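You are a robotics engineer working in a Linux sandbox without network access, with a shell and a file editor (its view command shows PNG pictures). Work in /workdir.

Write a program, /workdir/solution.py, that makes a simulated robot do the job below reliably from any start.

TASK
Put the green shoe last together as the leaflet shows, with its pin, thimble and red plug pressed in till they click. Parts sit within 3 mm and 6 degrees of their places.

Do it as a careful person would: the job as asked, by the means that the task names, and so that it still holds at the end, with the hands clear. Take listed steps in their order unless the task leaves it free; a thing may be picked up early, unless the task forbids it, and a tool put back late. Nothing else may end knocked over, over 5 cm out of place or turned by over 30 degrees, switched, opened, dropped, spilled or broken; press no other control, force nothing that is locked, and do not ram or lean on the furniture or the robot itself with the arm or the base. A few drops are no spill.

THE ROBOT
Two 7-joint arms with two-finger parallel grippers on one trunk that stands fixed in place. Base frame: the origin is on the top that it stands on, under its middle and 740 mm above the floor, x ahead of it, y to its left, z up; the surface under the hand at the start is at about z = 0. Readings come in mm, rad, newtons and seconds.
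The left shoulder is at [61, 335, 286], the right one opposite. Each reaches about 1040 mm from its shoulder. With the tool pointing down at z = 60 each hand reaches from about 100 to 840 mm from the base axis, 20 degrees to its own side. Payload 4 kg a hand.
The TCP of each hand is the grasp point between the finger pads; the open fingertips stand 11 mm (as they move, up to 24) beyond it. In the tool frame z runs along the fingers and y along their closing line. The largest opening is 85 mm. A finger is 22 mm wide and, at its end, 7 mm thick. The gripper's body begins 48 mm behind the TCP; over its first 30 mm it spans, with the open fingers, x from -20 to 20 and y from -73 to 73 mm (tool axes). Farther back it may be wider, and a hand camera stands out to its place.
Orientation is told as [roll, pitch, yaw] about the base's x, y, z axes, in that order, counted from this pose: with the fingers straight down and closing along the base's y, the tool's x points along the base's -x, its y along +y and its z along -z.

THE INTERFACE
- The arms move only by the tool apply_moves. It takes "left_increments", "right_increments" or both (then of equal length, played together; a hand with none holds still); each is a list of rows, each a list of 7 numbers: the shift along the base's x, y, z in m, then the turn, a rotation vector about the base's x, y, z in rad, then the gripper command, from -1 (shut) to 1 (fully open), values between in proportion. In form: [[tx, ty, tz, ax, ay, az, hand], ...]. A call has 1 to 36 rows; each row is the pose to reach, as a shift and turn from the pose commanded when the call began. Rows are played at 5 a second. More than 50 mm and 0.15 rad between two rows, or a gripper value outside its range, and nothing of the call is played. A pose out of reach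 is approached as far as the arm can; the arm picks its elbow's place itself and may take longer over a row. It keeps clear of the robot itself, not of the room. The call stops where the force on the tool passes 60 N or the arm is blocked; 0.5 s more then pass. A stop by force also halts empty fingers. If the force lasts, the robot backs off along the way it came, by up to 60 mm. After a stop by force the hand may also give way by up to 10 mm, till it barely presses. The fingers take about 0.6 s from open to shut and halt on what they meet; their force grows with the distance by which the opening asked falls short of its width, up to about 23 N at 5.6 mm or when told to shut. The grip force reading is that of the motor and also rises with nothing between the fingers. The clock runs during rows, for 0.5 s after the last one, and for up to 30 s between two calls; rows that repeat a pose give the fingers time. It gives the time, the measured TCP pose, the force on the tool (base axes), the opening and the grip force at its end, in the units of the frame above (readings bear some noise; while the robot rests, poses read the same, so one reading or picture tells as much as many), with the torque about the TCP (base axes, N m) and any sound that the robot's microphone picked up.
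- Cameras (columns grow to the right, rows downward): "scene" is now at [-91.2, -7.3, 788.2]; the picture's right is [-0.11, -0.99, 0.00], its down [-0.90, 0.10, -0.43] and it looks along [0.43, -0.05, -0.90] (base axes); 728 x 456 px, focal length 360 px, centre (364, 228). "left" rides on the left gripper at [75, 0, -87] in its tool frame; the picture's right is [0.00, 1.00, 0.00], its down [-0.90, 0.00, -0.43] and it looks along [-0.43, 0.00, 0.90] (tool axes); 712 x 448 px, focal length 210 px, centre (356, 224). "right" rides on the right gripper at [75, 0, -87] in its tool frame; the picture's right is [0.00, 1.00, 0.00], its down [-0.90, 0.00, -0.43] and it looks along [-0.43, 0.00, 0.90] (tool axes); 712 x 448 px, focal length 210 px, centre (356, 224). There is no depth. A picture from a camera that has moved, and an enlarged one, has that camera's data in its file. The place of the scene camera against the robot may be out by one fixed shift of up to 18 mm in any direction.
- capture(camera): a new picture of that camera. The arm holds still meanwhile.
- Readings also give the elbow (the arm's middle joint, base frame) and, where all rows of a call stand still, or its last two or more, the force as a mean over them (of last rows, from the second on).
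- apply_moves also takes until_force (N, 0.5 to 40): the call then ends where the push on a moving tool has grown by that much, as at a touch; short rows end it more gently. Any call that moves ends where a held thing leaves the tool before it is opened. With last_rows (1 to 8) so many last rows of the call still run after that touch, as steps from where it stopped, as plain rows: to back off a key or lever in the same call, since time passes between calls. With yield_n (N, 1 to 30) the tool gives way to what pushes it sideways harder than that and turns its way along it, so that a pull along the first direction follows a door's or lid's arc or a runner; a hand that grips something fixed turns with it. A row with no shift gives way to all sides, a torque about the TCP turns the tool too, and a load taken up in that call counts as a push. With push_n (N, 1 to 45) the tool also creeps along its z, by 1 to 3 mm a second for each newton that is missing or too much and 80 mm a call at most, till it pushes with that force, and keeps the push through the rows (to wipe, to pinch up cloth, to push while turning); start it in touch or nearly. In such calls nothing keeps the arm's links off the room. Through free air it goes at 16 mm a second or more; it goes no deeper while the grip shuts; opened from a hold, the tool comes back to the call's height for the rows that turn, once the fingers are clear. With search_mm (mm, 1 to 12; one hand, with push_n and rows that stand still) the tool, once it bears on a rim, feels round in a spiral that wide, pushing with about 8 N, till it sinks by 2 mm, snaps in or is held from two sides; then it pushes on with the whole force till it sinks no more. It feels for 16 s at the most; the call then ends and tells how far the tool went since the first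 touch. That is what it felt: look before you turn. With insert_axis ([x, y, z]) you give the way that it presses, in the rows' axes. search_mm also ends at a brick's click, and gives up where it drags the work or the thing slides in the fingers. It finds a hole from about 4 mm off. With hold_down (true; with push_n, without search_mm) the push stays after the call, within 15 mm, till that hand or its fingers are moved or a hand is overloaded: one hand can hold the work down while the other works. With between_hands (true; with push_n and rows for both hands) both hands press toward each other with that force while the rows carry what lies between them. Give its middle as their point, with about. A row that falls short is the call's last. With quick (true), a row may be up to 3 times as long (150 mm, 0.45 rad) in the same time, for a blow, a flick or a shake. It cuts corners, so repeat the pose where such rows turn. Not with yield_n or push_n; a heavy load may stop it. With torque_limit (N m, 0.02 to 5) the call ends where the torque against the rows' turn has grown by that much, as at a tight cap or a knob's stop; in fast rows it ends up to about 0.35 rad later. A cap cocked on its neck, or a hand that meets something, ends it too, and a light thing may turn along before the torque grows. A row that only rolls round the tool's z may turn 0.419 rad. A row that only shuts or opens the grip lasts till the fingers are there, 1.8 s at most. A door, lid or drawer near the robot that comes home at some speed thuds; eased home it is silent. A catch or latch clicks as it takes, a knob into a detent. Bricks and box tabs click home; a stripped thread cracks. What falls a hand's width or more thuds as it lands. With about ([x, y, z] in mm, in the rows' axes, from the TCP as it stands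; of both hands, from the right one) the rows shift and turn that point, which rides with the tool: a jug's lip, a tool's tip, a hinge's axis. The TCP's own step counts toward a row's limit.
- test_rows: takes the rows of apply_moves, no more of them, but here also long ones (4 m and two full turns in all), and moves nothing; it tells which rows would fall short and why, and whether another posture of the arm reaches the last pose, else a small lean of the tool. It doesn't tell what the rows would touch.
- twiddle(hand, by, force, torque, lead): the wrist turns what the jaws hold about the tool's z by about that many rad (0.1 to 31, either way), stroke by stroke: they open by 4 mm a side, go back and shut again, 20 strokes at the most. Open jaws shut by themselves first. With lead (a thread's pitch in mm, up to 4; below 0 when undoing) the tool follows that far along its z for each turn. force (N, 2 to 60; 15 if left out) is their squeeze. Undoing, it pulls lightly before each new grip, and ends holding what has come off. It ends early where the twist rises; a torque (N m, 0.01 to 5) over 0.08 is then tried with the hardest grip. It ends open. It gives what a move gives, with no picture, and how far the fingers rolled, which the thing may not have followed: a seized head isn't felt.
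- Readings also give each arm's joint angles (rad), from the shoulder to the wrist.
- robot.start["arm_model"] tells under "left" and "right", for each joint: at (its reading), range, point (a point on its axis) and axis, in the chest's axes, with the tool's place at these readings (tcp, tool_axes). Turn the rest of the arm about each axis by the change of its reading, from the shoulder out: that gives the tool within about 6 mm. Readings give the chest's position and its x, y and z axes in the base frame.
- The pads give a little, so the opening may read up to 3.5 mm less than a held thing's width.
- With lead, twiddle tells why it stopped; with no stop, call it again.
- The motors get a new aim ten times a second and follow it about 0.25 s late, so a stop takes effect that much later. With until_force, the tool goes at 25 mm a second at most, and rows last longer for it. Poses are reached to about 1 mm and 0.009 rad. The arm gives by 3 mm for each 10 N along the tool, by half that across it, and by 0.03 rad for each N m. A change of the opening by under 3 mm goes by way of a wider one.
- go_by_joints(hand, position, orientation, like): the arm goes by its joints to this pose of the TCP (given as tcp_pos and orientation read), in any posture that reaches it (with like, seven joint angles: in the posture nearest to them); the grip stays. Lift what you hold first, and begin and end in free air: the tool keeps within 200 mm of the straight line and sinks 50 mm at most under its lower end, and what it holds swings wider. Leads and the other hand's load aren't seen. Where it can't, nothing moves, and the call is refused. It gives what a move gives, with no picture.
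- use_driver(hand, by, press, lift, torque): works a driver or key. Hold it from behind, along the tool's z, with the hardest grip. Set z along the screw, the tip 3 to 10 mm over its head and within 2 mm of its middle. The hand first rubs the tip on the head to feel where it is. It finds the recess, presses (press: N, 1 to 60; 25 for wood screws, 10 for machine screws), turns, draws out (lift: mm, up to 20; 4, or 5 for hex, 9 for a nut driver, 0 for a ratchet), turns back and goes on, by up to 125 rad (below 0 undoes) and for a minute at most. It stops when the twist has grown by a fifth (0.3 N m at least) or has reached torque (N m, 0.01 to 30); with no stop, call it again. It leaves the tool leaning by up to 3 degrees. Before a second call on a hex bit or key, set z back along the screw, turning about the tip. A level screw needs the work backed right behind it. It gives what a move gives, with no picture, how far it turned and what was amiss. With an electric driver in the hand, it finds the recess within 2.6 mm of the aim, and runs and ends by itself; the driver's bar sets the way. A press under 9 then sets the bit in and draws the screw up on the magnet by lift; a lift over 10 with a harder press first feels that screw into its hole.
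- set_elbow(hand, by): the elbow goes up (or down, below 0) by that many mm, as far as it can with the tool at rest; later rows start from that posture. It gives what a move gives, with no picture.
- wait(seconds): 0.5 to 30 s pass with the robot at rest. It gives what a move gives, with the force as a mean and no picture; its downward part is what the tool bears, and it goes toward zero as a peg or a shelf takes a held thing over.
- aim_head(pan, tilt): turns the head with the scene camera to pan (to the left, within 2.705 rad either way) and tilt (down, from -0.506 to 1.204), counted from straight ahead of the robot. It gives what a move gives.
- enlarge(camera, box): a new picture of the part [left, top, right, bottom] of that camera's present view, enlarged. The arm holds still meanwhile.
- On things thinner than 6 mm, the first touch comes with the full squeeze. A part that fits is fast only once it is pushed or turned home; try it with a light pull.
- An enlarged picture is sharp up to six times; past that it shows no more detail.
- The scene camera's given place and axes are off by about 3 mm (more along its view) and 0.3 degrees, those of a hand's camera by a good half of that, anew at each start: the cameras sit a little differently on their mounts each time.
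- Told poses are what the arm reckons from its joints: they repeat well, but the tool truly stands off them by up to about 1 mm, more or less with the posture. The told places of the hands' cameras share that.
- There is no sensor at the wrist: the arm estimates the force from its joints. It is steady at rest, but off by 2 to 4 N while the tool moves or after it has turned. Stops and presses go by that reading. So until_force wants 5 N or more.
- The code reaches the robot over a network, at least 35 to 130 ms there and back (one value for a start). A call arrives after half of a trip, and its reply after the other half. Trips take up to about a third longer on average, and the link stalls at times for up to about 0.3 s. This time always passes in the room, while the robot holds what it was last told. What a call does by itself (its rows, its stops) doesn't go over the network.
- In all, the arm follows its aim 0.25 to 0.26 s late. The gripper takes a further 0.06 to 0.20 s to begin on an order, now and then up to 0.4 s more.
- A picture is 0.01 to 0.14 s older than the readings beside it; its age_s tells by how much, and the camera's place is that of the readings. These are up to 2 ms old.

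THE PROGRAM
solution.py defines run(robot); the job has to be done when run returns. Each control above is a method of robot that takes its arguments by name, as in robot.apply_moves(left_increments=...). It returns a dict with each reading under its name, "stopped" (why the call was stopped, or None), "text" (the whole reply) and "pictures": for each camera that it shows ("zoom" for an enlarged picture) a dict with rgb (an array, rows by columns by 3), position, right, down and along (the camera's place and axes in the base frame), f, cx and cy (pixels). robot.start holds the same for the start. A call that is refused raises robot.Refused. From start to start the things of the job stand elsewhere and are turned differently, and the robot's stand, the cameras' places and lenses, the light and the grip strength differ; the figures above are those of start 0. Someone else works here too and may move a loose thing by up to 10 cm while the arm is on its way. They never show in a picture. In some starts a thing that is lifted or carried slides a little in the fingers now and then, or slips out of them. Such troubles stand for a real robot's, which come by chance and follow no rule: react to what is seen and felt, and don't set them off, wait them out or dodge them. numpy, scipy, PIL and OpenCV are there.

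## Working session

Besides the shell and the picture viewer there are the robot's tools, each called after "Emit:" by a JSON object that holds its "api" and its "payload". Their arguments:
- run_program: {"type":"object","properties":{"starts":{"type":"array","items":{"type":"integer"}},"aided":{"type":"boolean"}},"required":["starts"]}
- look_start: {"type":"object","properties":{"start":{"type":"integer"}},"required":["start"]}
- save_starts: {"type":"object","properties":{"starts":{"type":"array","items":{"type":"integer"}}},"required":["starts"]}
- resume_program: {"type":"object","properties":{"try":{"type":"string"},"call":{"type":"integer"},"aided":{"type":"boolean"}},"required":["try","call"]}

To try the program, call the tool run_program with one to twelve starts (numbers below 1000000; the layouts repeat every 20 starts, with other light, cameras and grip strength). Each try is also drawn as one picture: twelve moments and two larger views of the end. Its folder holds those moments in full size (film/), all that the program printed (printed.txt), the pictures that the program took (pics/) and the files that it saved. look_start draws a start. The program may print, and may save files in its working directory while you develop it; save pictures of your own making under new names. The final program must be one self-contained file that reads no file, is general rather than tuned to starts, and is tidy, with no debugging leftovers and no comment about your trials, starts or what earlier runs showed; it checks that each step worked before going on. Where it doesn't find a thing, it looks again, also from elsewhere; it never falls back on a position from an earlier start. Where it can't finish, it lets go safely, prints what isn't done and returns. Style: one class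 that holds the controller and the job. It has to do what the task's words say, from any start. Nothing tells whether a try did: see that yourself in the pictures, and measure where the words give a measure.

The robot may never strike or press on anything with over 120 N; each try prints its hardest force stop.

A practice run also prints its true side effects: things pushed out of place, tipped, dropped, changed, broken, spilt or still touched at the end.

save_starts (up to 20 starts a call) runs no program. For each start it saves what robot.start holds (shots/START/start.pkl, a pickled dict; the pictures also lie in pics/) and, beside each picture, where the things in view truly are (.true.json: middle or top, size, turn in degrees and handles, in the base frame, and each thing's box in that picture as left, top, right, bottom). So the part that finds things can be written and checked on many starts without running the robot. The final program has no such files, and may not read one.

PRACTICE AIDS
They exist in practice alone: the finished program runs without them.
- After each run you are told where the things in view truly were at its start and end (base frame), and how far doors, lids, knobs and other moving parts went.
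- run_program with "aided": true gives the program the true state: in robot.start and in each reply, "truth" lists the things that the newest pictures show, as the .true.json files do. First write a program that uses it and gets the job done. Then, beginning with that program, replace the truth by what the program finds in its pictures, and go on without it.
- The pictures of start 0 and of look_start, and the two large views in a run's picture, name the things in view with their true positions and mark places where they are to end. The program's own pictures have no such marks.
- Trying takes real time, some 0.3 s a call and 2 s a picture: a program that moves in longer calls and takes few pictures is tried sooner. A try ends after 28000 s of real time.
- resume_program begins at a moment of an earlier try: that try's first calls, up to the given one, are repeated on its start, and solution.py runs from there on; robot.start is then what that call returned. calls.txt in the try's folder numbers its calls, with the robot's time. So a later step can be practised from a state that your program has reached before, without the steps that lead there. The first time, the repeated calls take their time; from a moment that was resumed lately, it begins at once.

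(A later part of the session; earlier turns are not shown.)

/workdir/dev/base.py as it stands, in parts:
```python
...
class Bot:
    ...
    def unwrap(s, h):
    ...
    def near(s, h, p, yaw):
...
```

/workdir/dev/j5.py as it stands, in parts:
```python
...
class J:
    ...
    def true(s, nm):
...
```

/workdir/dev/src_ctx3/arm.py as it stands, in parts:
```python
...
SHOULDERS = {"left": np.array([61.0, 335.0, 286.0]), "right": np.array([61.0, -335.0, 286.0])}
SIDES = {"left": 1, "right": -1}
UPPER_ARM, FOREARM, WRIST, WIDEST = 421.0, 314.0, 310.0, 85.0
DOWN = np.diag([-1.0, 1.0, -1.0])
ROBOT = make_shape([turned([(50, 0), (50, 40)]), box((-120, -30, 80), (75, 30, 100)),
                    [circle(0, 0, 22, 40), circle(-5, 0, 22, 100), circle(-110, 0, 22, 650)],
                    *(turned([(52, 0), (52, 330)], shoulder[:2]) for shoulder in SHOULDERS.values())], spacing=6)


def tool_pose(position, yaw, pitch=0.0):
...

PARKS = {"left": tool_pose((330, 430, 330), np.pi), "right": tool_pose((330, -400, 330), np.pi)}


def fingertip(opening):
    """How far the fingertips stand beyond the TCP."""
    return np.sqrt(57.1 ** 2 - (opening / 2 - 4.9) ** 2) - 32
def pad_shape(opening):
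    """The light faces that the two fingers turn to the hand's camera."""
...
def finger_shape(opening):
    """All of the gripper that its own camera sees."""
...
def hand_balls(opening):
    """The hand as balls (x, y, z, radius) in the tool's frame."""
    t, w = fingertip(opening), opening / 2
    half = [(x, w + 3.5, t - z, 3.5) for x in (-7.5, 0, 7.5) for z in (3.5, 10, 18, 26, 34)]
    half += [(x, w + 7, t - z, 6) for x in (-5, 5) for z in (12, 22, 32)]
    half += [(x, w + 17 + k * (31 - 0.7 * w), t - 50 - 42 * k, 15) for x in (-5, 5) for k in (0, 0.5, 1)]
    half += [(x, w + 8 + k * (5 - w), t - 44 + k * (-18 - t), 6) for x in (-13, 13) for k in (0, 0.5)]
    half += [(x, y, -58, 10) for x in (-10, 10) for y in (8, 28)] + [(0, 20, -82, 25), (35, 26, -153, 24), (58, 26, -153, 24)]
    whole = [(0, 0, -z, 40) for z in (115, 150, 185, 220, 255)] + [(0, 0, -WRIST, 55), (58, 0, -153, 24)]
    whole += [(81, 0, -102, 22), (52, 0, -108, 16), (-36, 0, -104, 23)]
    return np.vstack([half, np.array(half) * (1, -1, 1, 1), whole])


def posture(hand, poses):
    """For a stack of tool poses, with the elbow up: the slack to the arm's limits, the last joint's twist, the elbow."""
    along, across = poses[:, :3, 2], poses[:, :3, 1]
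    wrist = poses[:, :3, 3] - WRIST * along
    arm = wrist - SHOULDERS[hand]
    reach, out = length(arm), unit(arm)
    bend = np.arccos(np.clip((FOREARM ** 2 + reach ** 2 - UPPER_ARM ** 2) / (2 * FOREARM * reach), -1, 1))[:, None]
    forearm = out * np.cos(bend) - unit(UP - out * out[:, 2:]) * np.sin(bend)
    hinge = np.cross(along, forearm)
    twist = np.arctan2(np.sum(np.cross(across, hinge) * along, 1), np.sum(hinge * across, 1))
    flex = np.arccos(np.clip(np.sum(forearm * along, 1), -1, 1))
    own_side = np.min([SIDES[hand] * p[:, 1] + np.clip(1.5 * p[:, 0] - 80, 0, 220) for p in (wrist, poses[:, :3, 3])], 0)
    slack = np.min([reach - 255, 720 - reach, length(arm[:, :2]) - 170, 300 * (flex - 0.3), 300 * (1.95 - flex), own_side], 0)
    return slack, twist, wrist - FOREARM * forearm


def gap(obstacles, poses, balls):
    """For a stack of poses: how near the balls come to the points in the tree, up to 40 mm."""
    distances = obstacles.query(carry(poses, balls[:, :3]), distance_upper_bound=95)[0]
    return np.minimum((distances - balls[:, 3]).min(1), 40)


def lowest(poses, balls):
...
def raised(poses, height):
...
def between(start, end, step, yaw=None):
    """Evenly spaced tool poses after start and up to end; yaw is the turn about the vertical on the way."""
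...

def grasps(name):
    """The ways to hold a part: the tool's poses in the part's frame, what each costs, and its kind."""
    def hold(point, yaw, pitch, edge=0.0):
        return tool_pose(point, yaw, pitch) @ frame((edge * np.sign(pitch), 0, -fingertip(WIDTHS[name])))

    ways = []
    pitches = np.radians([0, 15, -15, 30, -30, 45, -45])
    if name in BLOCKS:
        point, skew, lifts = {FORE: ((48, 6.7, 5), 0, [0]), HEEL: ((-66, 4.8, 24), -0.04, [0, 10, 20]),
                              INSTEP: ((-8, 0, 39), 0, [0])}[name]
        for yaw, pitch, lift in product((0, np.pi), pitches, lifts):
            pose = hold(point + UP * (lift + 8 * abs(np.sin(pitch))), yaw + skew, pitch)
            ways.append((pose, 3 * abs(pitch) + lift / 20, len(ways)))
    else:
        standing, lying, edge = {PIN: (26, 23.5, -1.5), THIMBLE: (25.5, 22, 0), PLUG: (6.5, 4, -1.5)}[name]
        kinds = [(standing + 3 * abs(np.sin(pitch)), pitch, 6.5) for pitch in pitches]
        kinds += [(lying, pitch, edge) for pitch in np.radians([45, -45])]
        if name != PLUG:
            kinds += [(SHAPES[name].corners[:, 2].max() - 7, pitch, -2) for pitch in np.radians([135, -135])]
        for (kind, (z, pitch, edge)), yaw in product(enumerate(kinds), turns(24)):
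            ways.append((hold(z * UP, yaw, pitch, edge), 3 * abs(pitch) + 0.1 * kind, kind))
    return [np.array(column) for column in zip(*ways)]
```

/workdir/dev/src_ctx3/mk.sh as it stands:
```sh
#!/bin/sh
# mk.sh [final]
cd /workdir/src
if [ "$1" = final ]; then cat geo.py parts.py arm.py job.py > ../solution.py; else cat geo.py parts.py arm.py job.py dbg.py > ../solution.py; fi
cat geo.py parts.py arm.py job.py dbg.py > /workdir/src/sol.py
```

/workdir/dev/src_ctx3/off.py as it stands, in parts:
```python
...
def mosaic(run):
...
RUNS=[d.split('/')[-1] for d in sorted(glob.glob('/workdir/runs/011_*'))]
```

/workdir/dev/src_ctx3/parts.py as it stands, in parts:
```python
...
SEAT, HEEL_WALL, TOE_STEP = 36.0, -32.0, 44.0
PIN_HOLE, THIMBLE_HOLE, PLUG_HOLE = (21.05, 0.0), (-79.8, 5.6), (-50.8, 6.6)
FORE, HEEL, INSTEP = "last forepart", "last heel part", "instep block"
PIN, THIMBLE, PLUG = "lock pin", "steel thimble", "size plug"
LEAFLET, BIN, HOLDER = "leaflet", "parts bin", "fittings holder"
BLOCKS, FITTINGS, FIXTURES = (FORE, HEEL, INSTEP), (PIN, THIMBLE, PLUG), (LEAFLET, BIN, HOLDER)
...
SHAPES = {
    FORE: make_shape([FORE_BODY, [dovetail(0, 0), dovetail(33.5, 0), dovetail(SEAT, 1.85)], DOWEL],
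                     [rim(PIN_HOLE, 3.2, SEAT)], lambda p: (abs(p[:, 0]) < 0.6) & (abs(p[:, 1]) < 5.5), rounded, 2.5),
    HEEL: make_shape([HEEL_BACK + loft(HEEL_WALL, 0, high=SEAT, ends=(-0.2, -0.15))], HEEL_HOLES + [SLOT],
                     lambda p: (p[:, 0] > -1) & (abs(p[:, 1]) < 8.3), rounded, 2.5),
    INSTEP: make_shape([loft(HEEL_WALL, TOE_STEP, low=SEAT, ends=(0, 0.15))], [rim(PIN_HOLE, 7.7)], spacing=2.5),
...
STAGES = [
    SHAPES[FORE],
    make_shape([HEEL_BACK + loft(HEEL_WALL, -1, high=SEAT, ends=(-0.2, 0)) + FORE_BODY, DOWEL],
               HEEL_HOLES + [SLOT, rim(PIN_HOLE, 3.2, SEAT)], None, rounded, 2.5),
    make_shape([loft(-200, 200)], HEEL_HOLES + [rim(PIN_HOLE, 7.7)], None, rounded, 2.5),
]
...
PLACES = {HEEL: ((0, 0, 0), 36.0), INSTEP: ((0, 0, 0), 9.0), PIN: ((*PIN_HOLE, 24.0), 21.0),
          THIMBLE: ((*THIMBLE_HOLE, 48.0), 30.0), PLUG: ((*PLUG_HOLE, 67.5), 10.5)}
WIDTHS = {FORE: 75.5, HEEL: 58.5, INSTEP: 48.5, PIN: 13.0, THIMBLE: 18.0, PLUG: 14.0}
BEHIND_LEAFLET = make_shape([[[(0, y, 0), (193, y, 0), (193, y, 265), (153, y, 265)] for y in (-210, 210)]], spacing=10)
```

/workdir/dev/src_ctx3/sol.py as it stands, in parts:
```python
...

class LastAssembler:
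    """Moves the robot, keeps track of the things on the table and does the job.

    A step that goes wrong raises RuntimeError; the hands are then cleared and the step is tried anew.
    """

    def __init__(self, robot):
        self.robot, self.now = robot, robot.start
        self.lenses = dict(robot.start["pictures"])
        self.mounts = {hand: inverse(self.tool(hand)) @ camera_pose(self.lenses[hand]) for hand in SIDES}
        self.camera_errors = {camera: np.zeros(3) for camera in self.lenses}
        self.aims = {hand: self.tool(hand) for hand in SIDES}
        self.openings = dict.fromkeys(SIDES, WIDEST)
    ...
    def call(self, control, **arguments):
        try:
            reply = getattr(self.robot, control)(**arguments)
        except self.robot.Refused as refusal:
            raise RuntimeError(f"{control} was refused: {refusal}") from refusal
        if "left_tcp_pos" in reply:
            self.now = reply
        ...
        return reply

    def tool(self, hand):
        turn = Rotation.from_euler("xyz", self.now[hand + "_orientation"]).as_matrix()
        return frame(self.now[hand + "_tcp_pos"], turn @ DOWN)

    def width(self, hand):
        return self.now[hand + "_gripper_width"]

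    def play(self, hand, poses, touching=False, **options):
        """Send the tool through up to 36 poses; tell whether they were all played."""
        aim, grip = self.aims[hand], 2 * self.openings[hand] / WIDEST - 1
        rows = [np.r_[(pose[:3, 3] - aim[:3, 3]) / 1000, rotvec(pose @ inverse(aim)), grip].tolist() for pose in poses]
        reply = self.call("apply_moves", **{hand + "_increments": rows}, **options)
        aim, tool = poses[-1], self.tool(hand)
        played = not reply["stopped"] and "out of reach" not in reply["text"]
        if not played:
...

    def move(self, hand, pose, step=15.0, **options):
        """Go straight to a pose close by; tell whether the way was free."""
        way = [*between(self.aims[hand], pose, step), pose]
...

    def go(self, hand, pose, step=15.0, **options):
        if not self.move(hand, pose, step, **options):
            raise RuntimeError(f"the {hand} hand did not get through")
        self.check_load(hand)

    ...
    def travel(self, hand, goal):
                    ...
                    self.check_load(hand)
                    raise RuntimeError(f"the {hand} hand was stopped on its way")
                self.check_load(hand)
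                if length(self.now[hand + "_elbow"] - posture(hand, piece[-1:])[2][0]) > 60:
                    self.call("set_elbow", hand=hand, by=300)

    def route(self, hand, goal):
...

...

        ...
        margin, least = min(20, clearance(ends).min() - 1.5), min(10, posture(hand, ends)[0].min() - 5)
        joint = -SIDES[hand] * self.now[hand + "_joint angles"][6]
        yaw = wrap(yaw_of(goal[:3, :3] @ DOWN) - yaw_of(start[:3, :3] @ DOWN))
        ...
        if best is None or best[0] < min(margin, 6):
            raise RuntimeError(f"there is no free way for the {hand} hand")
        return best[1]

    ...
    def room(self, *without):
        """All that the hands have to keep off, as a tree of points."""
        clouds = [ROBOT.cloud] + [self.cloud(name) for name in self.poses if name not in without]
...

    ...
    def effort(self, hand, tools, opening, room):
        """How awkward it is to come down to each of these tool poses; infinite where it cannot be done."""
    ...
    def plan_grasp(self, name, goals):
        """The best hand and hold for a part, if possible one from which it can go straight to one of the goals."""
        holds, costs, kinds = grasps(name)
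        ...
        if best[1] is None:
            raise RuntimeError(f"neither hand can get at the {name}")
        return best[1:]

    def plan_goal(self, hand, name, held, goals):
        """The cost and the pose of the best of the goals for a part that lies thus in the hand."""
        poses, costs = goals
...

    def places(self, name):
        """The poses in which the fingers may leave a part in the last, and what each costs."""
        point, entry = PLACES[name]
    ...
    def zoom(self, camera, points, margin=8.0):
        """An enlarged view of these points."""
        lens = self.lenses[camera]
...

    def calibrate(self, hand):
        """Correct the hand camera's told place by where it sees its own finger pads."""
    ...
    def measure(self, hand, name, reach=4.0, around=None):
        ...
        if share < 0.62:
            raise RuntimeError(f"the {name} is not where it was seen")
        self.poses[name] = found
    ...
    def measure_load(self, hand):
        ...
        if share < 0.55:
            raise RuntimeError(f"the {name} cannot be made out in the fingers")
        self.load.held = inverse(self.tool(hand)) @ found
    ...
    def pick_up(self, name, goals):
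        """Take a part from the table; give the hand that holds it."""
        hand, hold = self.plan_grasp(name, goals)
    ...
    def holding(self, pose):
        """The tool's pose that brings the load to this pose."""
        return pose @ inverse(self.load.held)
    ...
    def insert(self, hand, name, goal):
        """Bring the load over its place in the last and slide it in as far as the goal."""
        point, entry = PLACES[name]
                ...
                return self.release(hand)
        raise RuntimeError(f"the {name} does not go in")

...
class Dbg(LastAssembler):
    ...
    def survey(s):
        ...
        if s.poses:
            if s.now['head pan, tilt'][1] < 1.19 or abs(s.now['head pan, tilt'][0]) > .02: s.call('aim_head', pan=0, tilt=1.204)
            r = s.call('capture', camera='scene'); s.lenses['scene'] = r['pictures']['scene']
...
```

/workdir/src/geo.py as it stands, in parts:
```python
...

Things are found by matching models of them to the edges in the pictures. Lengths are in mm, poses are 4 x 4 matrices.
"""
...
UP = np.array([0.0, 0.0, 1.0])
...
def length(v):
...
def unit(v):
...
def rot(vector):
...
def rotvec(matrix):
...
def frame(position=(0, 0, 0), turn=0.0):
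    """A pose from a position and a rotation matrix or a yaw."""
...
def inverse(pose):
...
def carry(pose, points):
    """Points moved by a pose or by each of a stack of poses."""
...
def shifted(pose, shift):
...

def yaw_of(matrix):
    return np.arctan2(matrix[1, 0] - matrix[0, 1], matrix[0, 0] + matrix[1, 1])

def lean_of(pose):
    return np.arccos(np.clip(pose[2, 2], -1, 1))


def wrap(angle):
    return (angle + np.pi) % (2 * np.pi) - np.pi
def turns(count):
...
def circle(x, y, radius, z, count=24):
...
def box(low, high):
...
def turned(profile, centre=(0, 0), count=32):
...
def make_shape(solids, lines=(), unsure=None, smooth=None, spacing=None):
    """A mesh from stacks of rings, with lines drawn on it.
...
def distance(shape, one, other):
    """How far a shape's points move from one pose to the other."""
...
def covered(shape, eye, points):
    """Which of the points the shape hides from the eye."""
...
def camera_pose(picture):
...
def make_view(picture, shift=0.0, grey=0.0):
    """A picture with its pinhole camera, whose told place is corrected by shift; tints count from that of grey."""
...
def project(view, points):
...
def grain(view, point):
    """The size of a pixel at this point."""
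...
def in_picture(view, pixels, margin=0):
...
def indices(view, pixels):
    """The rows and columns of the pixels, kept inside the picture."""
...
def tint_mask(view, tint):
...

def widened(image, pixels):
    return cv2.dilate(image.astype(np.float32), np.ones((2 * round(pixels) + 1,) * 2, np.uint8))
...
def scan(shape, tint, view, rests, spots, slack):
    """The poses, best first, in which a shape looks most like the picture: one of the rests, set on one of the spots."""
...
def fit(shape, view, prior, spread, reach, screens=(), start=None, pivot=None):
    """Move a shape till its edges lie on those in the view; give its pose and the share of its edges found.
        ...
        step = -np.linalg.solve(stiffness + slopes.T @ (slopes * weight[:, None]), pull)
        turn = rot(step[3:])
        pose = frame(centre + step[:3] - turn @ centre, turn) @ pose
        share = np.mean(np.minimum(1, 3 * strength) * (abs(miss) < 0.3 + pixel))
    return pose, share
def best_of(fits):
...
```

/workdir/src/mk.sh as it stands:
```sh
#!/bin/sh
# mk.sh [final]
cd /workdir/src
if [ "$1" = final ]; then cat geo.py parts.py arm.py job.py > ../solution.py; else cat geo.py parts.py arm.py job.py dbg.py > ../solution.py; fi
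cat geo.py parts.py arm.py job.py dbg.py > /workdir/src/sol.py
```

```bash
cd /workdir/src; python3 - <<'E'
p=open('parts.py').read()
i=p.index('WIDTHS = ')
p=p[:i]+'''WIDTHS = {FORE: 75.5, HEEL: 58.5, INSTEP: 48.5, PIN: 13.0, THIMBLE: 18.0, PLUG: 14.0}
# Red and blue against green, as logarithms counted from the table's, and how far from that a pixel may be.
TINTS = {**dict.fromkeys(BLOCKS, (-0.08, -0.29, 0.14)), PIN: (0.27, -1.0, 0.5), THIMBLE: (0, 0, 0.17),
         PLUG: (1.15, -0.15, 0.55), LEAFLET: (0.05, -0.06, 0.12), BIN: (-0.45, 0.6, 0.3), HOLDER: (0, 0, 0.12)}
# The leaflet's stand, and the walls of the corner in which the bin stands.
BEHIND_LEAFLET = make_shape([[[(0, y, 0), (193, y, 0), (193, y, 265), (153, y, 265)] for y in (-210, 210)]], spacing=10)
WALLS = make_shape([box((140, -250, 0), (141, 1200, 700)), box((-700, -251, 0), (140, -250, 700))], spacing=20)


def resting(name, pose, level=0.0):
    """The pose lowered or raised till the thing rests on that level."""
    return shifted(pose, (level - carry(pose, SHAPES[name].corners)[:, 2].min()) * UP)


def slack_for(name):
    return float(np.clip(SHAPES[name].radius / 12, 1.5, 6))


def rests(name, fallen):
    """The poses in which a thing stands, or lies fallen, with its middle over the origin."""
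    shape = SHAPES[name]
    yaws = wrap(turns(int(np.pi * shape.radius / slack_for(name))))
    if name in FIXTURES:
        ways = [(yaw, 0) for yaw in yaws[abs(yaws) < (0.65 if name == LEAFLET else 1.6)]] * (not fallen)
    elif name in BLOCKS:
        ways = [(yaw, 0) for yaw in yaws] * (not fallen)
    elif fallen:
        ways = [(yaw, np.radians({PIN: 83, THIMBLE: 86, PLUG: 90}[name])) for yaw in yaws] + [(0, np.pi)] * (name != PLUG)
    else:
        ways = [(0, 0)]
    return [resting(name, frame(turn=rot(yaw * UP) @ rot([0, pitch, 0])) @ frame(-shape.middle)) for yaw, pitch in ways]
'''
open('parts.py','w').write(p)
E
./mk.sh; cat > t_scan.py <<'E'
from off import *
for run in RUNS if len(sys.argv)<2 else [r for r in RUNS if r[-2:] in sys.argv[1:]]:
    p,T=mosaic(run); v=make_view(p)
    g=np.array([(x,y,0) for x in range(60,300,10) for y in range(-250,250,10)])
    v=make_view(p,0,np.median(v.tints[indices(v,project(v,g))],0))
    poses={}; out=[]
    for n in (LEAFLET,BIN)+BLOCKS+(HOLDER,)+FITTINGS:
        t=time.time(); S=SHAPES[n]; sl=slack_for(n); R=rests(n,False)
        sp=np.stack(np.meshgrid(np.arange(-150,750,sl),np.arange(-680,680,sl),[0.]),-1).reshape(-1,3)
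        if HOLDER in poses and n in FITTINGS:
            on=np.all(abs(carry(inverse(poses[HOLDER]),sp)[:,:2])<(66,24),1); sp[on,2]=16
        mid=carry(R[0],S.middle)
        for m,P in poses.items():
            c=carry(P,SHAPES[m].corners); u=project(v,c); w=project(v,sp+mid); near=np.all((w>u.min(0))&(w<u.max(0)),1)
            near[near]=covered(SHAPES[m],carry(inverse(P),v.eye),carry(inverse(P),sp[near]+mid)); sp=sp[~near]
        C=scan(S,TINTS[n],v,R,sp,sl)[:5]; t1=time.time()-t
        F=[fit(S,v,c,(10,10,(10 if n==LEAFLET else 1),1e-4,1e-4,.1),2*sl) for c in C]
        if not F: out.append(n[-5:]+' NONE'); continue
        k=int(np.argmax([f[1] for f in F])); P,sh=F[k]; poses[n]=P
        e=(carry(P,S.middle)-carry(T[n],S.middle)) if n in T else np.full(3,np.nan)
        oth=[f[1] for f in F if length(carry(f[0],S.middle)-carry(P,S.middle))>5 or (n in BLOCKS and distance(S,f[0],P)>8)]
        out.append(f"{n[-4:]} #{k} {sh:.2f}/{max(oth+[0]):.2f} {e[0]:.0f},{e[1]:.0f}"+(f",{e[2]:.0f}" if n==LEAFLET else '')+f" {t1:.1f}s")
    print(run[-2:],' | '.join(out),flush=True)
E
python3 t_scan.py
```

```text
15 flet #0 0.93/0.45 10,-2,5 2.5s |  bin #0 0.71/0.49 17,-9 1.4s | part #0 0.86/0.34 8,1 1.3s | part #0 0.90/0.39 9,5 1.3s | lock #0 0.79/0.40 6,7 1.0s | lder #0 0.95/0.68 8,-2 1.5s |  pin #0 0.77/0.00 9,1 0.4s | mble #0 0.93/0.72 11,-1 0.8s | plug #0 0.77/0.00 6,-1 0.4s
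20 flet #0 0.97/0.60 11,-3,6 2.4s |  bin #0 0.73/0.48 13,-10 1.3s | part #0 0.90/0.40 8,-2 1.0s | part #0 0.89/0.40 10,3 1.1s | lock #0 0.84/0.40 6,5 0.9s | lder #0 0.85/0.49 8,-4 1.5s |  pin #0 0.84/0.41 8,1 0.4s | mble #0 0.98/0.76 9,-3 0.7s | plug #0 0.98/0.69 8,-5 0.4s
21 flet #0 0.80/0.46 7,1,0 2.5s |  bin #0 0.71/0.45 4,-3 1.2s | part #0 0.79/0.42 -5,6 1.4s | part #0 0.96/0.44 -1,9 1.6s | lock #0 0.88/0.44 -2,12 1.2s | lder #0 0.96/0.59 -3,3 1.5s |  pin #0 0.80/0.69 -2,5 0.4s | mble #0 0.92/0.63 -5,1 0.7s | plug #0 0.96/0.00 -2,1 0.4s
22 flet #0 0.99/0.39 17,-6,5 2.4s |  bin #0 0.68/0.43 25,-23 1.5s | part #0 0.87/0.35 14,-12 1.6s | part #0 0.85/0.37 12,-9 1.7s | lock #0 0.94/0.39 15,-6 1.4s | lder #0 0.93/0.48 15,-14 1.7s |  pin #0 0.86/0.28 16,-12 0.4s | mble #0 0.97/0.73 16,-11 0.8s | plug #0 0.99/0.00 18,-14 0.5s
23 flet #0 0.96/0.69 6,-1,7 2.7s |  bin #0 0.71/0.46 16,-11 1.5s | part #0 0.82/0.41 4,-2 1.5s | part #0 0.84/0.40 5,3 1.5s | lock #0 0.86/0.50 2,6 1.2s | lder #0 0.95/0.43 6,-4 1.6s |  pin #0 0.82/0.61 9,-1 0.4s | mble #0 0.96/0.67 8,2 0.8s | plug #0 0.96/0.00 4,-5 0.4s
24 flet #0 0.97/0.55 8,-8,3 2.6s |  bin #0 0.70/0.40 11,-13 1.5s | part #0 0.87/0.40 6,-5 1.0s | part #0 0.84/0.36 2,-2 1.1s | lock #0 0.82/0.39 5,-0 0.8s | lder #0 0.90/0.69 5,-7 1.5s |  pin #0 0.81/0.00 6,-6 0.4s | mble #0 0.92/0.72 2,-5 0.7s | plug #0 0.87/0.00 2,-6 0.4s
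25 flet #0 0.95/0.47 1,-3,7 2.6s |  bin #0 0.73/0.45 6,-11 1.6s | part #0 0.89/0.37 1,-2 1.5s | part #0 0.86/0.40 -0,3 1.5s | lock #0 0.89/0.48 3,7 1.1s | lder #0 0.96/0.46 -1,-4 1.6s | k pin NONE | mble #0 0.94/0.76 -2,-4 0.7s | plug #0 0.80/0.00 1,-1 0.4s
26 flet #0 0.97/0.68 11,0,3 2.8s |  bin #0 0.69/0.46 13,-5 1.6s | part #0 0.94/0.42 8,3 1.2s | part #0 0.85/0.39 9,7 1.3s | lock #0 0.86/0.45 8,9 1.0s | lder #0 0.98/0.73 7,2 1.6s |  pin #0 0.81/0.00 5,4 0.5s | mble #0 0.93/0.66 9,6 0.8s | plug #0 0.95/0.42 9,6 0.4s
27 flet #0 0.96/0.53 7,9,10 2.6s |  bin #0 0.76/0.41 15,2 1.3s | part #0 0.70/0.42 5,18 1.0s | part #0 0.77/0.50 8,14 1.1s | lock #0 0.80/0.44 11,24 0.9s | lder #0 0.85/0.49 7,9 1.5s |  pin #0 0.83/0.00 5,10 0.4s | mble #0 0.95/0.72 5,14 0.7s | plug #0 0.87/0.00 6,11 0.4s
28 flet #0 0.96/0.55 6,-5,4 2.5s |  bin #0 0.73/0.47 15,-11 1.3s | part #0 0.88/0.43 6,-3 1.0s | part #0 0.89/0.38 3,-4 1.1s | lock #0 0.80/0.56 2,2 0.9s | lder #0 0.97/0.62 6,-6 1.5s |  pin #0 0.80/0.00 6,-5 0.4s | mble #0 0.91/0.80 9,-7 0.7s | plug #0 0.91/0.69 8,-4 0.4s
29 flet #0 0.96/0.52 -4,-3,10 2.5s |  bin #0 0.75/0.45 7,-12 1.4s | part #0 0.79/0.36 -4,-2 0.9s | part #0 0.77/0.34 -4,4 1.0s | lock #0 0.80/0.43 -7,2 0.8s | lder #0 0.90/0.45 -2,-6 1.6s |  pin #0 0.78/0.00 -1,-4 0.4s | mble #0 0.96/0.76 -4,-7 0.7s | plug #0 0.85/0.00 0,-4 0.4s
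30 flet #0 0.96/0.48 2,1,10 2.5s |  bin #0 0.77/0.45 9,-8 1.2s | part #0 0.89/0.41 5,4 0.9s | part #0 0.82/0.39 6,11 0.9s | lock #0 0.81/0.47 -1,9 0.8s | lder #0 0.96/0.66 -0,1 1.5s |  pin #0 0.79/0.00 0,-1 0.4s | mble #0 0.97/0.72 1,-3 0.7s | plug #0 0.81/0.00 1,2 0.4s
```

```bash
cd /workdir/src; cat > t2.py <<'E'
from off import *
for run in RUNS:
    p,T=mosaic(run); v=make_view(p); A=np.zeros((3,3)); b=np.zeros(3); P={}
    from itertools import product
    for n in T:
        S=SHAPES[n]
        F=[fit(S,v,shifted(T[n],(x,y,0)),(10,10,.1,1e-4,1e-4,.1),8) for x,y in product((-5,5,15),(-10,0,10,20))]
        f,sh=best_of(F)
        if sh>.65: P[n]=f
    use=[n for n in P if n not in (LEAFLET,BIN)]
    for n in use:
        d=unit(carry(P[n],SHAPES[n].middle)-v.eye); M=np.eye(3)-np.outer(d,d); A+=M; b+=M@(carry(T[n],SHAPES[n].middle)-v.eye)
    s=np.linalg.solve(A,b); v=make_view(p,s); o=[]
    for n in P:
        S=SHAPES[n]; f,sh=best_of([fit(S,v,shifted(T[n],(x,y,0)),(10,10,10 if n==LEAFLET else .1,1e-4,1e-4,.1),6) for x,y in product((-4,4),(-4,4))])
        o.append(n[-4:]+' '+str((carry(f,S.middle)-carry(T[n],S.middle)).round()[:3 if n==LEAFLET else 2].astype(int)))
    print(run[-2:],s.round(1),' '.join(o))
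E
python3 t2.py
```

```text
15 [ -0.9  -2.7 -12.3] part [ 0 -1] part [0 0] lock [-1  0]  pin [-1  0] mble [1 0] plug [-1  0] lder [0 6] flet [ 8  3 -7]  bin [-1 -3]
20 [ -1.2  -0.6 -14.4] part [ 0 -1] part [1 0] lock [2 2]  pin [0 0] mble [ 3 -2] plug [-2  0] flet [ 9  3 -9]  bin [3 1] lder [-1  0]
21 [ 10.9  -6.5 -13.8] part [0 0] part [0 0] lock [1 1]  pin [-1 -1] mble [2 3] plug [0 0] flet [ 10   4 -10] lder [0 0]  bin [-3  2]
22 [ -8.4   8.4 -12.3] part [1 0] part [-1  0] lock [-1  0]  pin [0 0] mble [ 3 -2] plug [1 0] lder [1 0] flet [ 8  2 -7]
23 [  1.8  -2.6 -13.7] part [ 0 -1] part [0 0] lock [-2 -1]  pin [0 1] mble [ 2 -4] plug [ 0 -1] flet [ 8  4 -7] lder [1 0]  bin [8 1]
24 [ -0.2   3.3 -12.4] part [0 0] part [-1 -1] lock [0 0]  pin [-1  0] mble [1 0] plug [-1  0] flet [ 8  3 -9]  bin [-2 -3] lder [ 0 -5]
25 [  7.2  -1.7 -15.6] part [1 0] part [1 0] lock [1 0] mble [ 3 -3] plug [-1  0] flet [ 7  2 -8]  bin [3 3] lder [-1  1]
26 [ -3.2  -6.1 -10.5] part [0 0] part [1 0] lock [1 0]  pin [-1  1] mble [ 3 -4] plug [0 0] flet [ 8  1 -7] lder [-1  0]  bin [3 0]
27 [ -0.2 -12.5 -20.1] part [ 1 -1] part [-1  0] lock [1 0]  pin [0 1] mble [4 3] plug [ 0 -1] flet [ 7  5 -9] lder [0 1]  bin [-4 -2]
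28 [  0.8   2.8 -11.2] part [ 0 -1] part [-1 -2] lock [-1 -1]  pin [0 0] mble [1 0] plug [-1  1] flet [ 8  5 -7] lder [1 0]  bin [-1 -2]
29 [  8.6   0.9 -16.4] part [ 0 -1] part [-1  0] lock [-1  0]  pin [0 1] mble [ 1 -1] plug [0 1] flet [ 4 -2 -6]  bin [ 0 -3] lder [-4 -5]
30 [  8.5  -3.3 -19.5] part [0 0] part [1 0] lock [ 0 -1]  pin [-1  1] mble [-4  3] plug [-1  0] flet [10  5 -9] lder [0 0]  bin [-4 -2]
```

```bash
cd /workdir/src; python3 - <<'E'
p=open('parts.py').read()
i=p.index('def resting(')
p=p[:i]+'''def resting(shape, pose, level=0.0, sight=UP):
    """The pose moved along the line of sight till the shape rests on that level."""
    return shifted(pose, (level - carry(pose, shape.corners)[:, 2].min()) * sight / sight[2])


def slack_for(shape):
    """The step in which places are tried for a shape."""
    return float(np.clip(shape.radius / 12, 1.5, 6))


def rests(name, shape, fallen):
    """The poses in which a thing stands, or lies fallen, with its middle over the origin."""
    yaws = wrap(turns(int(np.pi * shape.radius / slack_for(shape))))
    if name not in FITTINGS:
        ways = [(yaw, 0) for yaw in yaws if not fallen and abs(yaw) < {LEAFLET: 0.65, BIN: 1.6, HOLDER: 1.6}.get(name, 4)]
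    elif fallen:
        ways = [(yaw, np.radians({PIN: 83, THIMBLE: 86, PLUG: 90}[name])) for yaw in yaws] + [(0, np.pi)] * (name != PLUG)
    else:
        ways = [(0, 0)]
    return [resting(shape, frame(turn=rot(yaw * UP) @ rot([0, pitch, 0])) @ frame(-shape.middle)) for yaw, pitch in ways]
'''
p=p.replace("WIDTHS = {","PRESS_POINTS = {HEEL: (-40, 1, 78), INSTEP: (-24, 0, 76.5), PIN: (23.5, 0, 58),\n                THIMBLE: (*THIMBLE_HOLE, 80), PLUG: (*PLUG_HOLE, 80.5)}\nWIDTHS = {")
open('parts.py','w').write(p)
a=open('arm.py').read()
a=a.replace('''[circle(0, 0, 22, 40), circle(-5, 0, 22, 100), circle(-110, 0, 22, 650)],
''','''[circle(0, 0, 22, 40), circle(-5, 0, 22, 100), circle(-110, 0, 22, 650)],
                    turned([(30, 650), (90, 700), (90, 830)], (-110, 0)),
''')
a=a.replace('''PARKS = {"left": tool_pose((330, 430, 330), np.pi), "right": tool_pose((330, -400, 330), np.pi)}
''','''PARKS = {"left": tool_pose((330, 430, 330), np.pi), "right": tool_pose((330, -400, 330), np.pi)}
LOOKOUTS = [*PARKS.items()] + [(hand, tool_pose((x, side * y, 330), side * yaw))
                               for x, y, yaw in ((330, 250, np.pi / 2), (300, 110, np.pi), (380, 460, -2.2))
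                               for hand, side in SIDES.items()]
''')
a=a.replace('''    half += [(x, w + 7, t - z, 6)''','''    half += [(x, w + 3.5, t - 1.5, 0.5) for x in (-10.5, 10.5)]
    half += [(x, w + 7, t - z, 6)''')
a=a.replace('''    own_side = np.min([SIDES[hand] * p[:, 1] + np.clip(1.5 * p[:, 0] - 80, 0, 220) for p in (wrist, poses[:, :3, 3])], 0)
    slack = np.min([reach - 255,''','''    own_side = 230 + np.minimum(SIDES[hand] * wrist[:, 1], SIDES[hand] * poses[:, 1, 3])
    slack = np.min([reach - 249,''')
a=a.replace('''def gap(obstacles, poses, balls):
    """For a stack of poses: how near the balls come to the points in the tree, up to 40 mm."""
    distances = obstacles.query(carry(poses, balls[:, :3]), distance_upper_bound=95)[0]
    return np.minimum((distances - balls[:, 3]).min(1), 40)
''','''def as_balls(points):
    return np.pad(points, ((0, 0), (0, 1)))


def gap(obstacles, poses, balls, enough=40):
    """For a stack of poses: how near the balls come to the points in the tree."""
    distances = obstacles.query(carry(poses, balls[:, :3]), distance_upper_bound=enough + balls[:, 3].max())[0]
    return np.minimum((distances - balls[:, 3]).min(1), enough)


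def forearm_gap(obstacles, hand, poses):
    wrist, elbow = poses[:, :3, 3] - WRIST * poses[:, :3, 2], posture(hand, poses)[2]
    centres = wrist[:, None] + np.linspace(0.2, 0.8, 4)[:, None] * (elbow - wrist)[:, None]
    return obstacles.query(centres, distance_upper_bound=100)[0].min(1) - 58
''')
open('arm.py','w').write(a)
E
cat > job.py <<'E'


# ---------------------------------------------------------------- the job

class LastAssembler:
    """Moves the robot, keeps track of the things on the table and does the job.

    A step that goes wrong raises RuntimeError; the hands are then cleared and the step is tried anew.
    """

    def __init__(self, robot):
        self.robot, self.now = robot, robot.start
        self.lenses = dict(robot.start["pictures"])
        self.mounts = {hand: inverse(self.tool(hand)) @ camera_pose(self.lenses[hand]) for hand in SIDES}
        self.camera_errors = {camera: np.zeros(3) for camera in self.lenses}
        self.greys = dict.fromkeys(self.lenses, 0.0)
        self.aims = {hand: self.tool(hand) for hand in SIDES}
        self.openings = dict.fromkeys(SIDES, WIDEST)
        self.poses = {}
        self.load = None
        self.done = []
        self.clicked = False

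    # ------------------------------------------------------------ moving

    def call(self, control, **arguments):
        try:
            reply = getattr(self.robot, control)(**arguments)
        except self.robot.Refused as refusal:
            raise RuntimeError(f"{control} was refused: {refusal}") from refusal
        if "left_tcp_pos" in reply:
            self.now = reply
        self.clicked |= any("heard" in line and ("snap" in line or "click" in line) for line in reply["text"].splitlines())
        return reply

    def tool(self, hand):
        turn = Rotation.from_euler("xyz", self.now[hand + "_orientation"]).as_matrix()
        return frame(self.now[hand + "_tcp_pos"], turn @ DOWN)

    def width(self, hand):
        return self.now[hand + "_gripper_width"]

    def balls(self, hand):
        """The hand and its load as balls in the tool's frame."""
        balls = hand_balls(self.width(hand))
        if self.load and self.load.hand == hand:
            cloud = SHAPES[self.load.name].cloud
            balls = np.vstack([balls, as_balls(carry(self.load.held, cloud[::len(cloud) // 150]))])
        return balls

    def play(self, hand, poses, touching=False, **options):
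        """Send the tool through up to 36 poses; tell whether they were all played."""
        aim, grip = self.aims[hand], 2 * self.openings[hand] / WIDEST - 1
        rows = [np.r_[(pose[:3, 3] - aim[:3, 3]) / 1000, rotvec(pose @ inverse(aim)), grip].tolist() for pose in poses]
        reply = self.call("apply_moves", **{hand + "_increments": rows}, **options)
        aim, tool = poses[-1], self.tool(hand)
        played = not reply["stopped"] and "out of reach" not in reply["text"]
        if not played:
            aim = tool
        elif not touching:
            aim = frame(aim[:3, 3] + 0.3 * (tool[:3, 3] - aim[:3, 3]), rot(0.3 * rotvec(tool @ inverse(aim))) @ aim[:3, :3])
        self.aims[hand] = aim
        return played

    def move(self, hand, pose, step=15.0, **options):
        """Go straight to a pose close by; tell whether the way was free."""
        way = [*between(self.aims[hand], pose, step), pose]
        free = all(self.play(hand, way[k:k + 36], **options) for k in range(0, len(way), 36))
        self.check_load(hand)
        return free

    def go(self, hand, pose, step=15.0, **options):
        if not self.move(hand, pose, step, **options):
            raise RuntimeError(f"the {hand} hand did not get through")

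    def grip(self, hand, opening, touching=False):
        self.openings[hand] = min(opening, WIDEST)
        self.play(hand, [self.aims[hand]] * 4, touching)

    def check_load(self, hand):
        load = self.load
        if load and load.hand == hand and ("left the" in (self.now["stopped"] or "") or self.width(hand) < 0.3 * WIDTHS[load.name]):
            self.load = None
            raise RuntimeError(f"the {load.name} is not between the fingers")

    def travel(self, hand, goal):
        """Go to a pose on a way that keeps the arm and its load off everything."""
        for leg in self.route(hand, goal):
            for piece in np.array_split(leg, len(leg) // 16 + 1):
                played = self.play(hand, [*piece, piece[-1]])
                self.check_load(hand)
                if not played:
                    raise RuntimeError(f"the {hand} hand was stopped on its way")
                if length(self.now[hand + "_elbow"] - posture(hand, piece[-1:])[2][0]) > 60:
                    self.call("set_elbow", hand=hand, by=300)

    def route(self, hand, goal):
        start, room, balls = self.aims[hand], self.room(), self.balls(hand)

        def clearance(poses):
            return np.min([gap(room, poses, balls), lowest(poses, balls), forearm_gap(room, hand, poses)], 0)

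        ends = np.array([start, goal])
        margin, least = min(20, clearance(ends).min() - 1.5), min(10, posture(hand, ends)[0].min() - 5)
        joint = -SIDES[hand] * self.now[hand + "_joint angles"][6]
        yaw = wrap(yaw_of(goal[:3, :3] @ DOWN) - yaw_of(start[:3, :3] @ DOWN))
        outward = unit(((start + goal)[:3, 3] / 2 - SHOULDERS[hand]) * (1, 1, 0))
        best = None
        for height, bulge in sorted(product((0, 25, 50, 80, 120, 170, 230, 300), (0, 60, -60, 130, -130, 220)),
                                    key=lambda way: way[0] + abs(way[1]) / 2):
            first, last = (raised(pose, max(0, ends[:, 2, 3].min() + height - pose[2, 3])) for pose in ends)
            ways = []
            for turn in (yaw, yaw - np.copysign(2 * np.pi, yaw)):
                across = between(first, last, 30 if bulge == 0 else 18, turn)
                across[:, :3, 3] += bulge * np.sin(np.pi * np.arange(1, len(across) + 1) / len(across))[:, None] * outward
                twist = np.unwrap(np.r_[joint, posture(hand, across)[1]])
                ways.append((abs(twist[-1]) + 3 * max(0, abs(twist).max() - 3.2) + 0.02 * abs(turn), turn, across))
            across = min(ways, key=lambda way: way[:2])[2]
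            legs = [between(start, first, 20)] * int(first[2, 3] > start[2, 3]) + [across]
            legs += [between(last, goal, 20)] * int(last[2, 3] > goal[2, 3])
            poses = np.vstack([start[None], *legs])
            if posture(hand, poses)[0].min() < least or length(np.diff(poses[:, :3, 3], axis=0)).max() > 45:
                continue
            room_left = clearance(np.vstack([poses, (poses[1:] + poses[:-1]) / 2])).min()
            if room_left >= margin:
                return legs
            if best is None or room_left > best[0]:
                best = room_left, legs
        if best is None or best[0] < min(margin, 6):
            raise RuntimeError(f"there is no free way for the {hand} hand")
        return best[1]

    def rise(self, hand, level):
        """Go straight up till the lowest point of the hand and its load is at that level."""
        short = level - lowest(self.aims[hand][None], self.balls(hand))[0]
        if short > 1:
            self.move(hand, raised(self.aims[hand], short))

    def park(self, *hands):
        for hand in hands:
            if length(self.tool(hand)[:3, 3] - PARKS[hand][:3, 3]) > 10:
                self.rise(hand, 105 if self.poses else 300)
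                self.openings[hand] = WIDEST
                self.travel(hand, PARKS[hand])

    def make_way_for(self, hand):
        self.park(*(other for other in SIDES if other != hand))

    # ------------------------------------------------------------ looking

    def enlarge(self, camera, corner, share):
        size = np.array(self.lenses[camera]["rgb"].shape[1::-1])
        bounds = [int(v) for v in (*corner, *(corner + share * size))]
        return self.call("enlarge", camera=camera, box=bounds)["pictures"]["zoom"]

    def view(self, camera, picture):
        error = self.camera_errors[camera]
        return make_view(picture, self.tool(camera)[:3, :3] @ error if camera in SIDES else error, self.greys[camera])

    def zoom(self, camera, points, margin=8.0):
        """An enlarged view of these points."""
        whole = self.view(camera, self.lenses[camera])
        if camera in SIDES:
            whole.pose = self.tool(camera) @ shifted(self.mounts[camera], self.camera_errors[camera])
            whole.eye = whole.pose[:3, 3]
        pixels = np.clip(project(whole, points), 0, whole.size)
        share = np.clip(((np.ptp(pixels, axis=0) + 2 * margin / grain(whole, points.mean(0))) / whole.size).max(), 1 / 6, 1)
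        corner = np.clip((pixels.min(0) + pixels.max(0) - share * whole.size) / 2, 0, (1 - share) * whole.size)
        return self.view(camera, self.enlarge(camera, corner, share))

    def overview(self, camera):
        """All that a camera sees, joined from four enlarged quarters."""
        height, width = self.lenses[camera]["rgb"].shape[:2]
        rows = [[self.enlarge(camera, np.array([x, y]), 0.5) for x in (0, width / 2)] for y in (0, height / 2)]
        rgb = np.vstack([np.hstack([quarter["rgb"] for quarter in row]) for row in rows])
        return self.view(camera, {**rows[0][0], "rgb": rgb})

    def level_under(self, points):
        """The height of the table, or of the holder where the points lie on that."""
        if HOLDER not in self.poses:
            return np.zeros(points.shape[:-1])
        size = SHAPES[HOLDER].corners.max(0)
        return size[2] * np.all(abs(carry(inverse(self.poses[HOLDER]), points))[..., :2] < size[:2], -1)

    def screens(self, camera, name):
        """What may hide a thing from a camera."""
        screens = [(finger_shape(self.width(camera)), self.tool(camera))] if camera in SIDES else []
        if self.load and self.load.name != name:
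            screens.append((SHAPES[self.load.name], self.tool(self.load.hand) @ self.load.held))
        return screens + [(self.shape(other), pose) for other, pose in self.poses.items()
                          if other != name and other in BLOCKS + (HOLDER,)]

    def match(self, camera, view, name, pose, reach, pivot=None, screens=()):
        """Fit a resting thing to a view: its pose, and how well it agrees in edges and colour."""
        shape = self.shape(name)
        pivot = shape.middle if pivot is None else pivot
        tilt = 1e-4 if abs(pose[2, 2]) > 0.99 else 0.03
        spread = (reach, reach, shape.radius / 25, tilt, tilt, reach / shape.radius)
        pose, share = fit(shape, view, pose, spread, reach, [*self.screens(camera, name), *screens], pivot=pivot)
        level = self.level_under(carry(pose, shape.middle)) if name in FITTINGS else 0
        return resting(shape, pose, level, carry(pose, pivot) - view.eye), share * has_tint(view, shape, pose, TINTS[name])

    def guesses(self, camera, view, name, fallen=False, around=None):
        """The likeliest poses of a thing in a view, anywhere on the table or around a point, and their agreement."""
        shape = self.shape(name)
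        slack, ways = slack_for(shape), rests(name, shape, fallen)
        if not ways:
            return []
        low, high = ((-150, -680), (780, 680)) if around is None else (around[:2] - 35, around[:2] + 35)
        spots = np.stack(np.meshgrid(*map(np.arange, low, high, (slack, slack)), 0.0), -1).reshape(-1, 3)
        if name in FITTINGS:
            spots[:, 2] = self.level_under(spots)
        for other, pose in self.poses.items():
            if other != name:
                spots = spots[~hidden(self.shape(other), pose, view, spots + carry(ways[0], shape.middle))]
        poses = scan(shape, TINTS[name], view, ways, spots, slack)[:5]
        return sorted((self.match(camera, view, name, pose, 2 * slack) for pose in poses), key=lambda one: -one[1])

    def find(self, camera, view, name):
        """Search a view for a thing and make sure of it in an enlarged picture."""
        found = []
        for fallen in (False, True):
            for pose, share in self.guesses(camera, view, name, fallen)[:3]:
                if share > 0.5 and not (found and best_of(found)[1] > 0.82):
                    close = self.zoom(camera, carry(pose, self.shape(name).corners), 15)
                    found.append(self.match(camera, close, name, pose, 3))
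                    self.trace("find", camera, name, close, pose, *found[-1])
            if found and best_of(found)[1] > 0.82:
                break
        if found and best_of(found)[1] > {THIMBLE: 0.74, BIN: 0.5}.get(name, 0.6):
            self.poses[name] = best_of(found)[0]

    def loose_things(self):
        return [name for name in (LEAFLET, BIN, *BLOCKS, HOLDER, *FITTINGS) if name == FORE or name not in self.done]

    def survey(self, needed=()):
        """Check where all things are; look from elsewhere for those needed that the scene camera does not show."""
        self.park(*SIDES)
        view = self.overview("scene")
        for name in self.loose_things():
            pose, share = self.match("scene", view, name, self.poses[name], 6) if name in self.poses else (None, 0)
            if share < (0.8 if name == THIMBLE else 0.6) or distance(self.shape(name), pose, self.poses[name]) > 7:
                self.find("scene", view, name)
        for hand, lookout in LOOKOUTS:
            missing = [name for name in needed if name not in self.poses]
            if missing:
                self.travel(hand, lookout)
                view = self.overview(hand)
                for name in missing:
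                    self.find(hand, view, name)
                self.park(hand)

    def calibrate_hand_camera(self, hand):
        """Correct the camera's told place by where it sees its own finger pads."""
        self.grip(hand, 50)
        pads, tool = pad_shape(self.width(hand)), self.tool(hand)
        view = self.zoom(hand, carry(tool, pads.corners))
        seen, share = best_of(fit(pads, view, tool, (4, 4, 4, 1e-4, 1e-4, 1e-4), 2.5, start=tool @ frame((x, y, x)))
                              for x, y in product((-2.5, 0, 2.5), (-3, -1, 1, 3)))
        self.trace("calibrate", hand, share, *-(inverse(tool) @ seen)[:3, 3])
        if share > 0.7:
            self.camera_errors[hand] -= (inverse(tool) @ seen)[:3, 3]
        self.grip(hand, WIDEST)

    def calibrate_scene_camera(self):
        """Correct the camera's told place, and all that it has seen, by where the hands' cameras see the parts."""
        eye = camera_pose(self.lenses["scene"])[:3, 3]
        middles = {name: carry(pose, SHAPES[name].middle) for name, pose in self.poses.items()}
        matrix, pull = np.eye(3) / 100, np.zeros(3)
        for hand in SIDES:
            view = self.overview(hand)
            for name in middles.keys() & {*BLOCKS, HOLDER, PIN, PLUG}:
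                for pose, share in self.guesses(hand, view, name, around=middles[name])[:1]:
                    sight = unit(middles[name] - eye)
                    across = (np.eye(3) - np.outer(sight, sight)) * (share > 0.7)
                    matrix += across
                    pull += across @ (carry(pose, SHAPES[name].middle) - eye)
                    self.trace("pair", hand, name, share, *(carry(pose, SHAPES[name].middle) - middles[name])[:2])
        error = self.camera_errors["scene"] = np.linalg.solve(matrix, pull)
        for name, middle in middles.items():
            self.poses[name] = shifted(self.poses[name], error - (middle - eye) * error[2] / (middle - eye)[2])

    def measure(self, hand, name, reach=4.0, focus=None, screens=()):
        """Refine the pose of a resting thing by a hand's camera, most of all at the focus, a point of its own."""
        shape, pose = self.shape(name), self.poses[name]
        points = shape.corners if focus is None else shape.cloud[length(shape.cloud - focus) < 35]
        view = self.zoom(hand, carry(pose, points), reach + 4)
        found, share = self.match(hand, view, name, pose, reach, focus, screens)
        self.trace("measure", hand, name, view, pose, found, share)
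        if share > 0.6:
            self.poses[name] = found
        return share > 0.6

    def confirm(self, hand, name, reach=4.0, screens=()):
        if not self.measure(hand, name, reach, screens=screens):
            del self.poses[name]
            raise RuntimeError(f"the {name} is not where it was seen")

    def measure_load(self, hand, standing=False):
        """See how the part lies in the fingers; tell how far it has slid, or infinity if it cannot be made out.

        One picture does not tell depth well: a part that still stands keeps its height, a lifted one its place
        across the fingers.
        """
        load, tool = self.load, self.tool(hand)
        shape, pose, prior = SHAPES[load.name], tool @ load.held, tool @ load.first
        view, screens = self.zoom(hand, carry(pose, shape.corners)), self.screens(hand, load.name)
        pivot = carry(inverse(prior), carry(tool, (0, 0, fingertip(self.width(hand)) - 5)))
        spread = (2, 2, 0.15, 0.1, 0.1, 0.1) if standing else (0.15, 0.15, 3, 0.1, 0.1, 0.1)
        found, share = fit(shape, view, prior, spread, 4, screens, pose, pivot)
        if share < 0.8:
            starts = [carry_about(pose, pivot, tool[:3, 1] * angle, (0, 0, drop))
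                      for angle, drop in product((0, 0.2, -0.2, 0.45, -0.45), (0, -5, -11, 5))]
            slid, better = best_of(fit(shape, view, start, (2, 2, 3, 0.15, 0.15, 0.15), 5, screens) for start in starts)
            if better > share + 0.08:
                found, share, standing = slid, better, True
        self.trace("load", hand, load.name, view, pose, found, share)
        if share < 0.6:
            return np.inf
        load.held = inverse(tool) @ found
        load.first = load.held if standing else load.first
        return distance(shape, found, pose)

    def inspect(self, hand, name):
        """How high a part stands above its place in the last; None if it is not there."""
        shape, (point, entry) = SHAPES[name], PLACES[name]
        self.confirm(hand, FORE, 10, [(shape, self.poses[FORE] @ frame(point))])
        seat = self.poses[FORE] @ frame(point)
        view = self.zoom(hand, np.vstack([carry(raised(seat, height), shape.corners) for height in (0, entry)]))
        pose, share = best_of(fit(shape, view, raised(seat, height), (0.3, 0.3, 3, 0.02, 0.02, 0.02), 3, self.screens(hand, name))
                              for height in np.arange(0, entry, 3))
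        self.trace("inspect", hand, name, view, seat, pose, share)
        if share > 0.6 and has_tint(view, shape, pose, TINTS[name]) and length((pose - seat)[:2, 3]) < 2.5:
            return pose[2, 3] - seat[2, 3]
        return None

    def trace(self, *a):
        pass

    # ------------------------------------------------------------ planning

    def shape(self, name):
        return STAGES[(HEEL in self.done) + (INSTEP in self.done)] if name == FORE else SHAPES[name]

    def cloud(self, name):
        points = self.shape(name).cloud
        if name == FORE:
            points = np.vstack([points, *(SHAPES[n].cloud + PLACES[n][0] for n in FITTINGS if n in self.done)])
        return carry(self.poses[name], points)

    def room(self, *without):
        """All that the hands have to keep off, as a tree of points."""
        clouds = [ROBOT.cloud] + [self.cloud(name) for name in self.poses if name not in without]
        if LEAFLET in self.poses:
            clouds.append(carry(self.poses[LEAFLET], BEHIND_LEAFLET.cloud))
        if BIN in self.poses:
            clouds.append(WALLS.cloud + self.poses[BIN][:3, 3])
        return cKDTree(np.vstack(clouds))

    def plan_grasp(self, name, goals):
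        """The best hand and hold for a part, if possible one from which it can go straight to one of the goals."""
        holds, costs, kinds = grasps(name)
        tools, room, opening = self.poses[name] @ holds, self.room(name), opening_for(name)
        fits = ((abs(tools[:, 2, 1]) < 0.13) & (lowest(tools, hand_balls(WIDTHS[name])) > 0.4)
                & (gap(cKDTree(SHAPES[name].cloud), holds, hand_balls(opening)) > 1.5))
        choices = []
        for hand in SIDES:
            cost = np.where(fits, costs, np.inf)
            cost[fits] += effort(hand, tools[fits], opening, room)
            for kind in np.unique(kinds[np.isfinite(cost)]):
                k = np.where(kinds == kind, cost, np.inf).argmin()
                choices.append((cost[k], hand, holds[k]))
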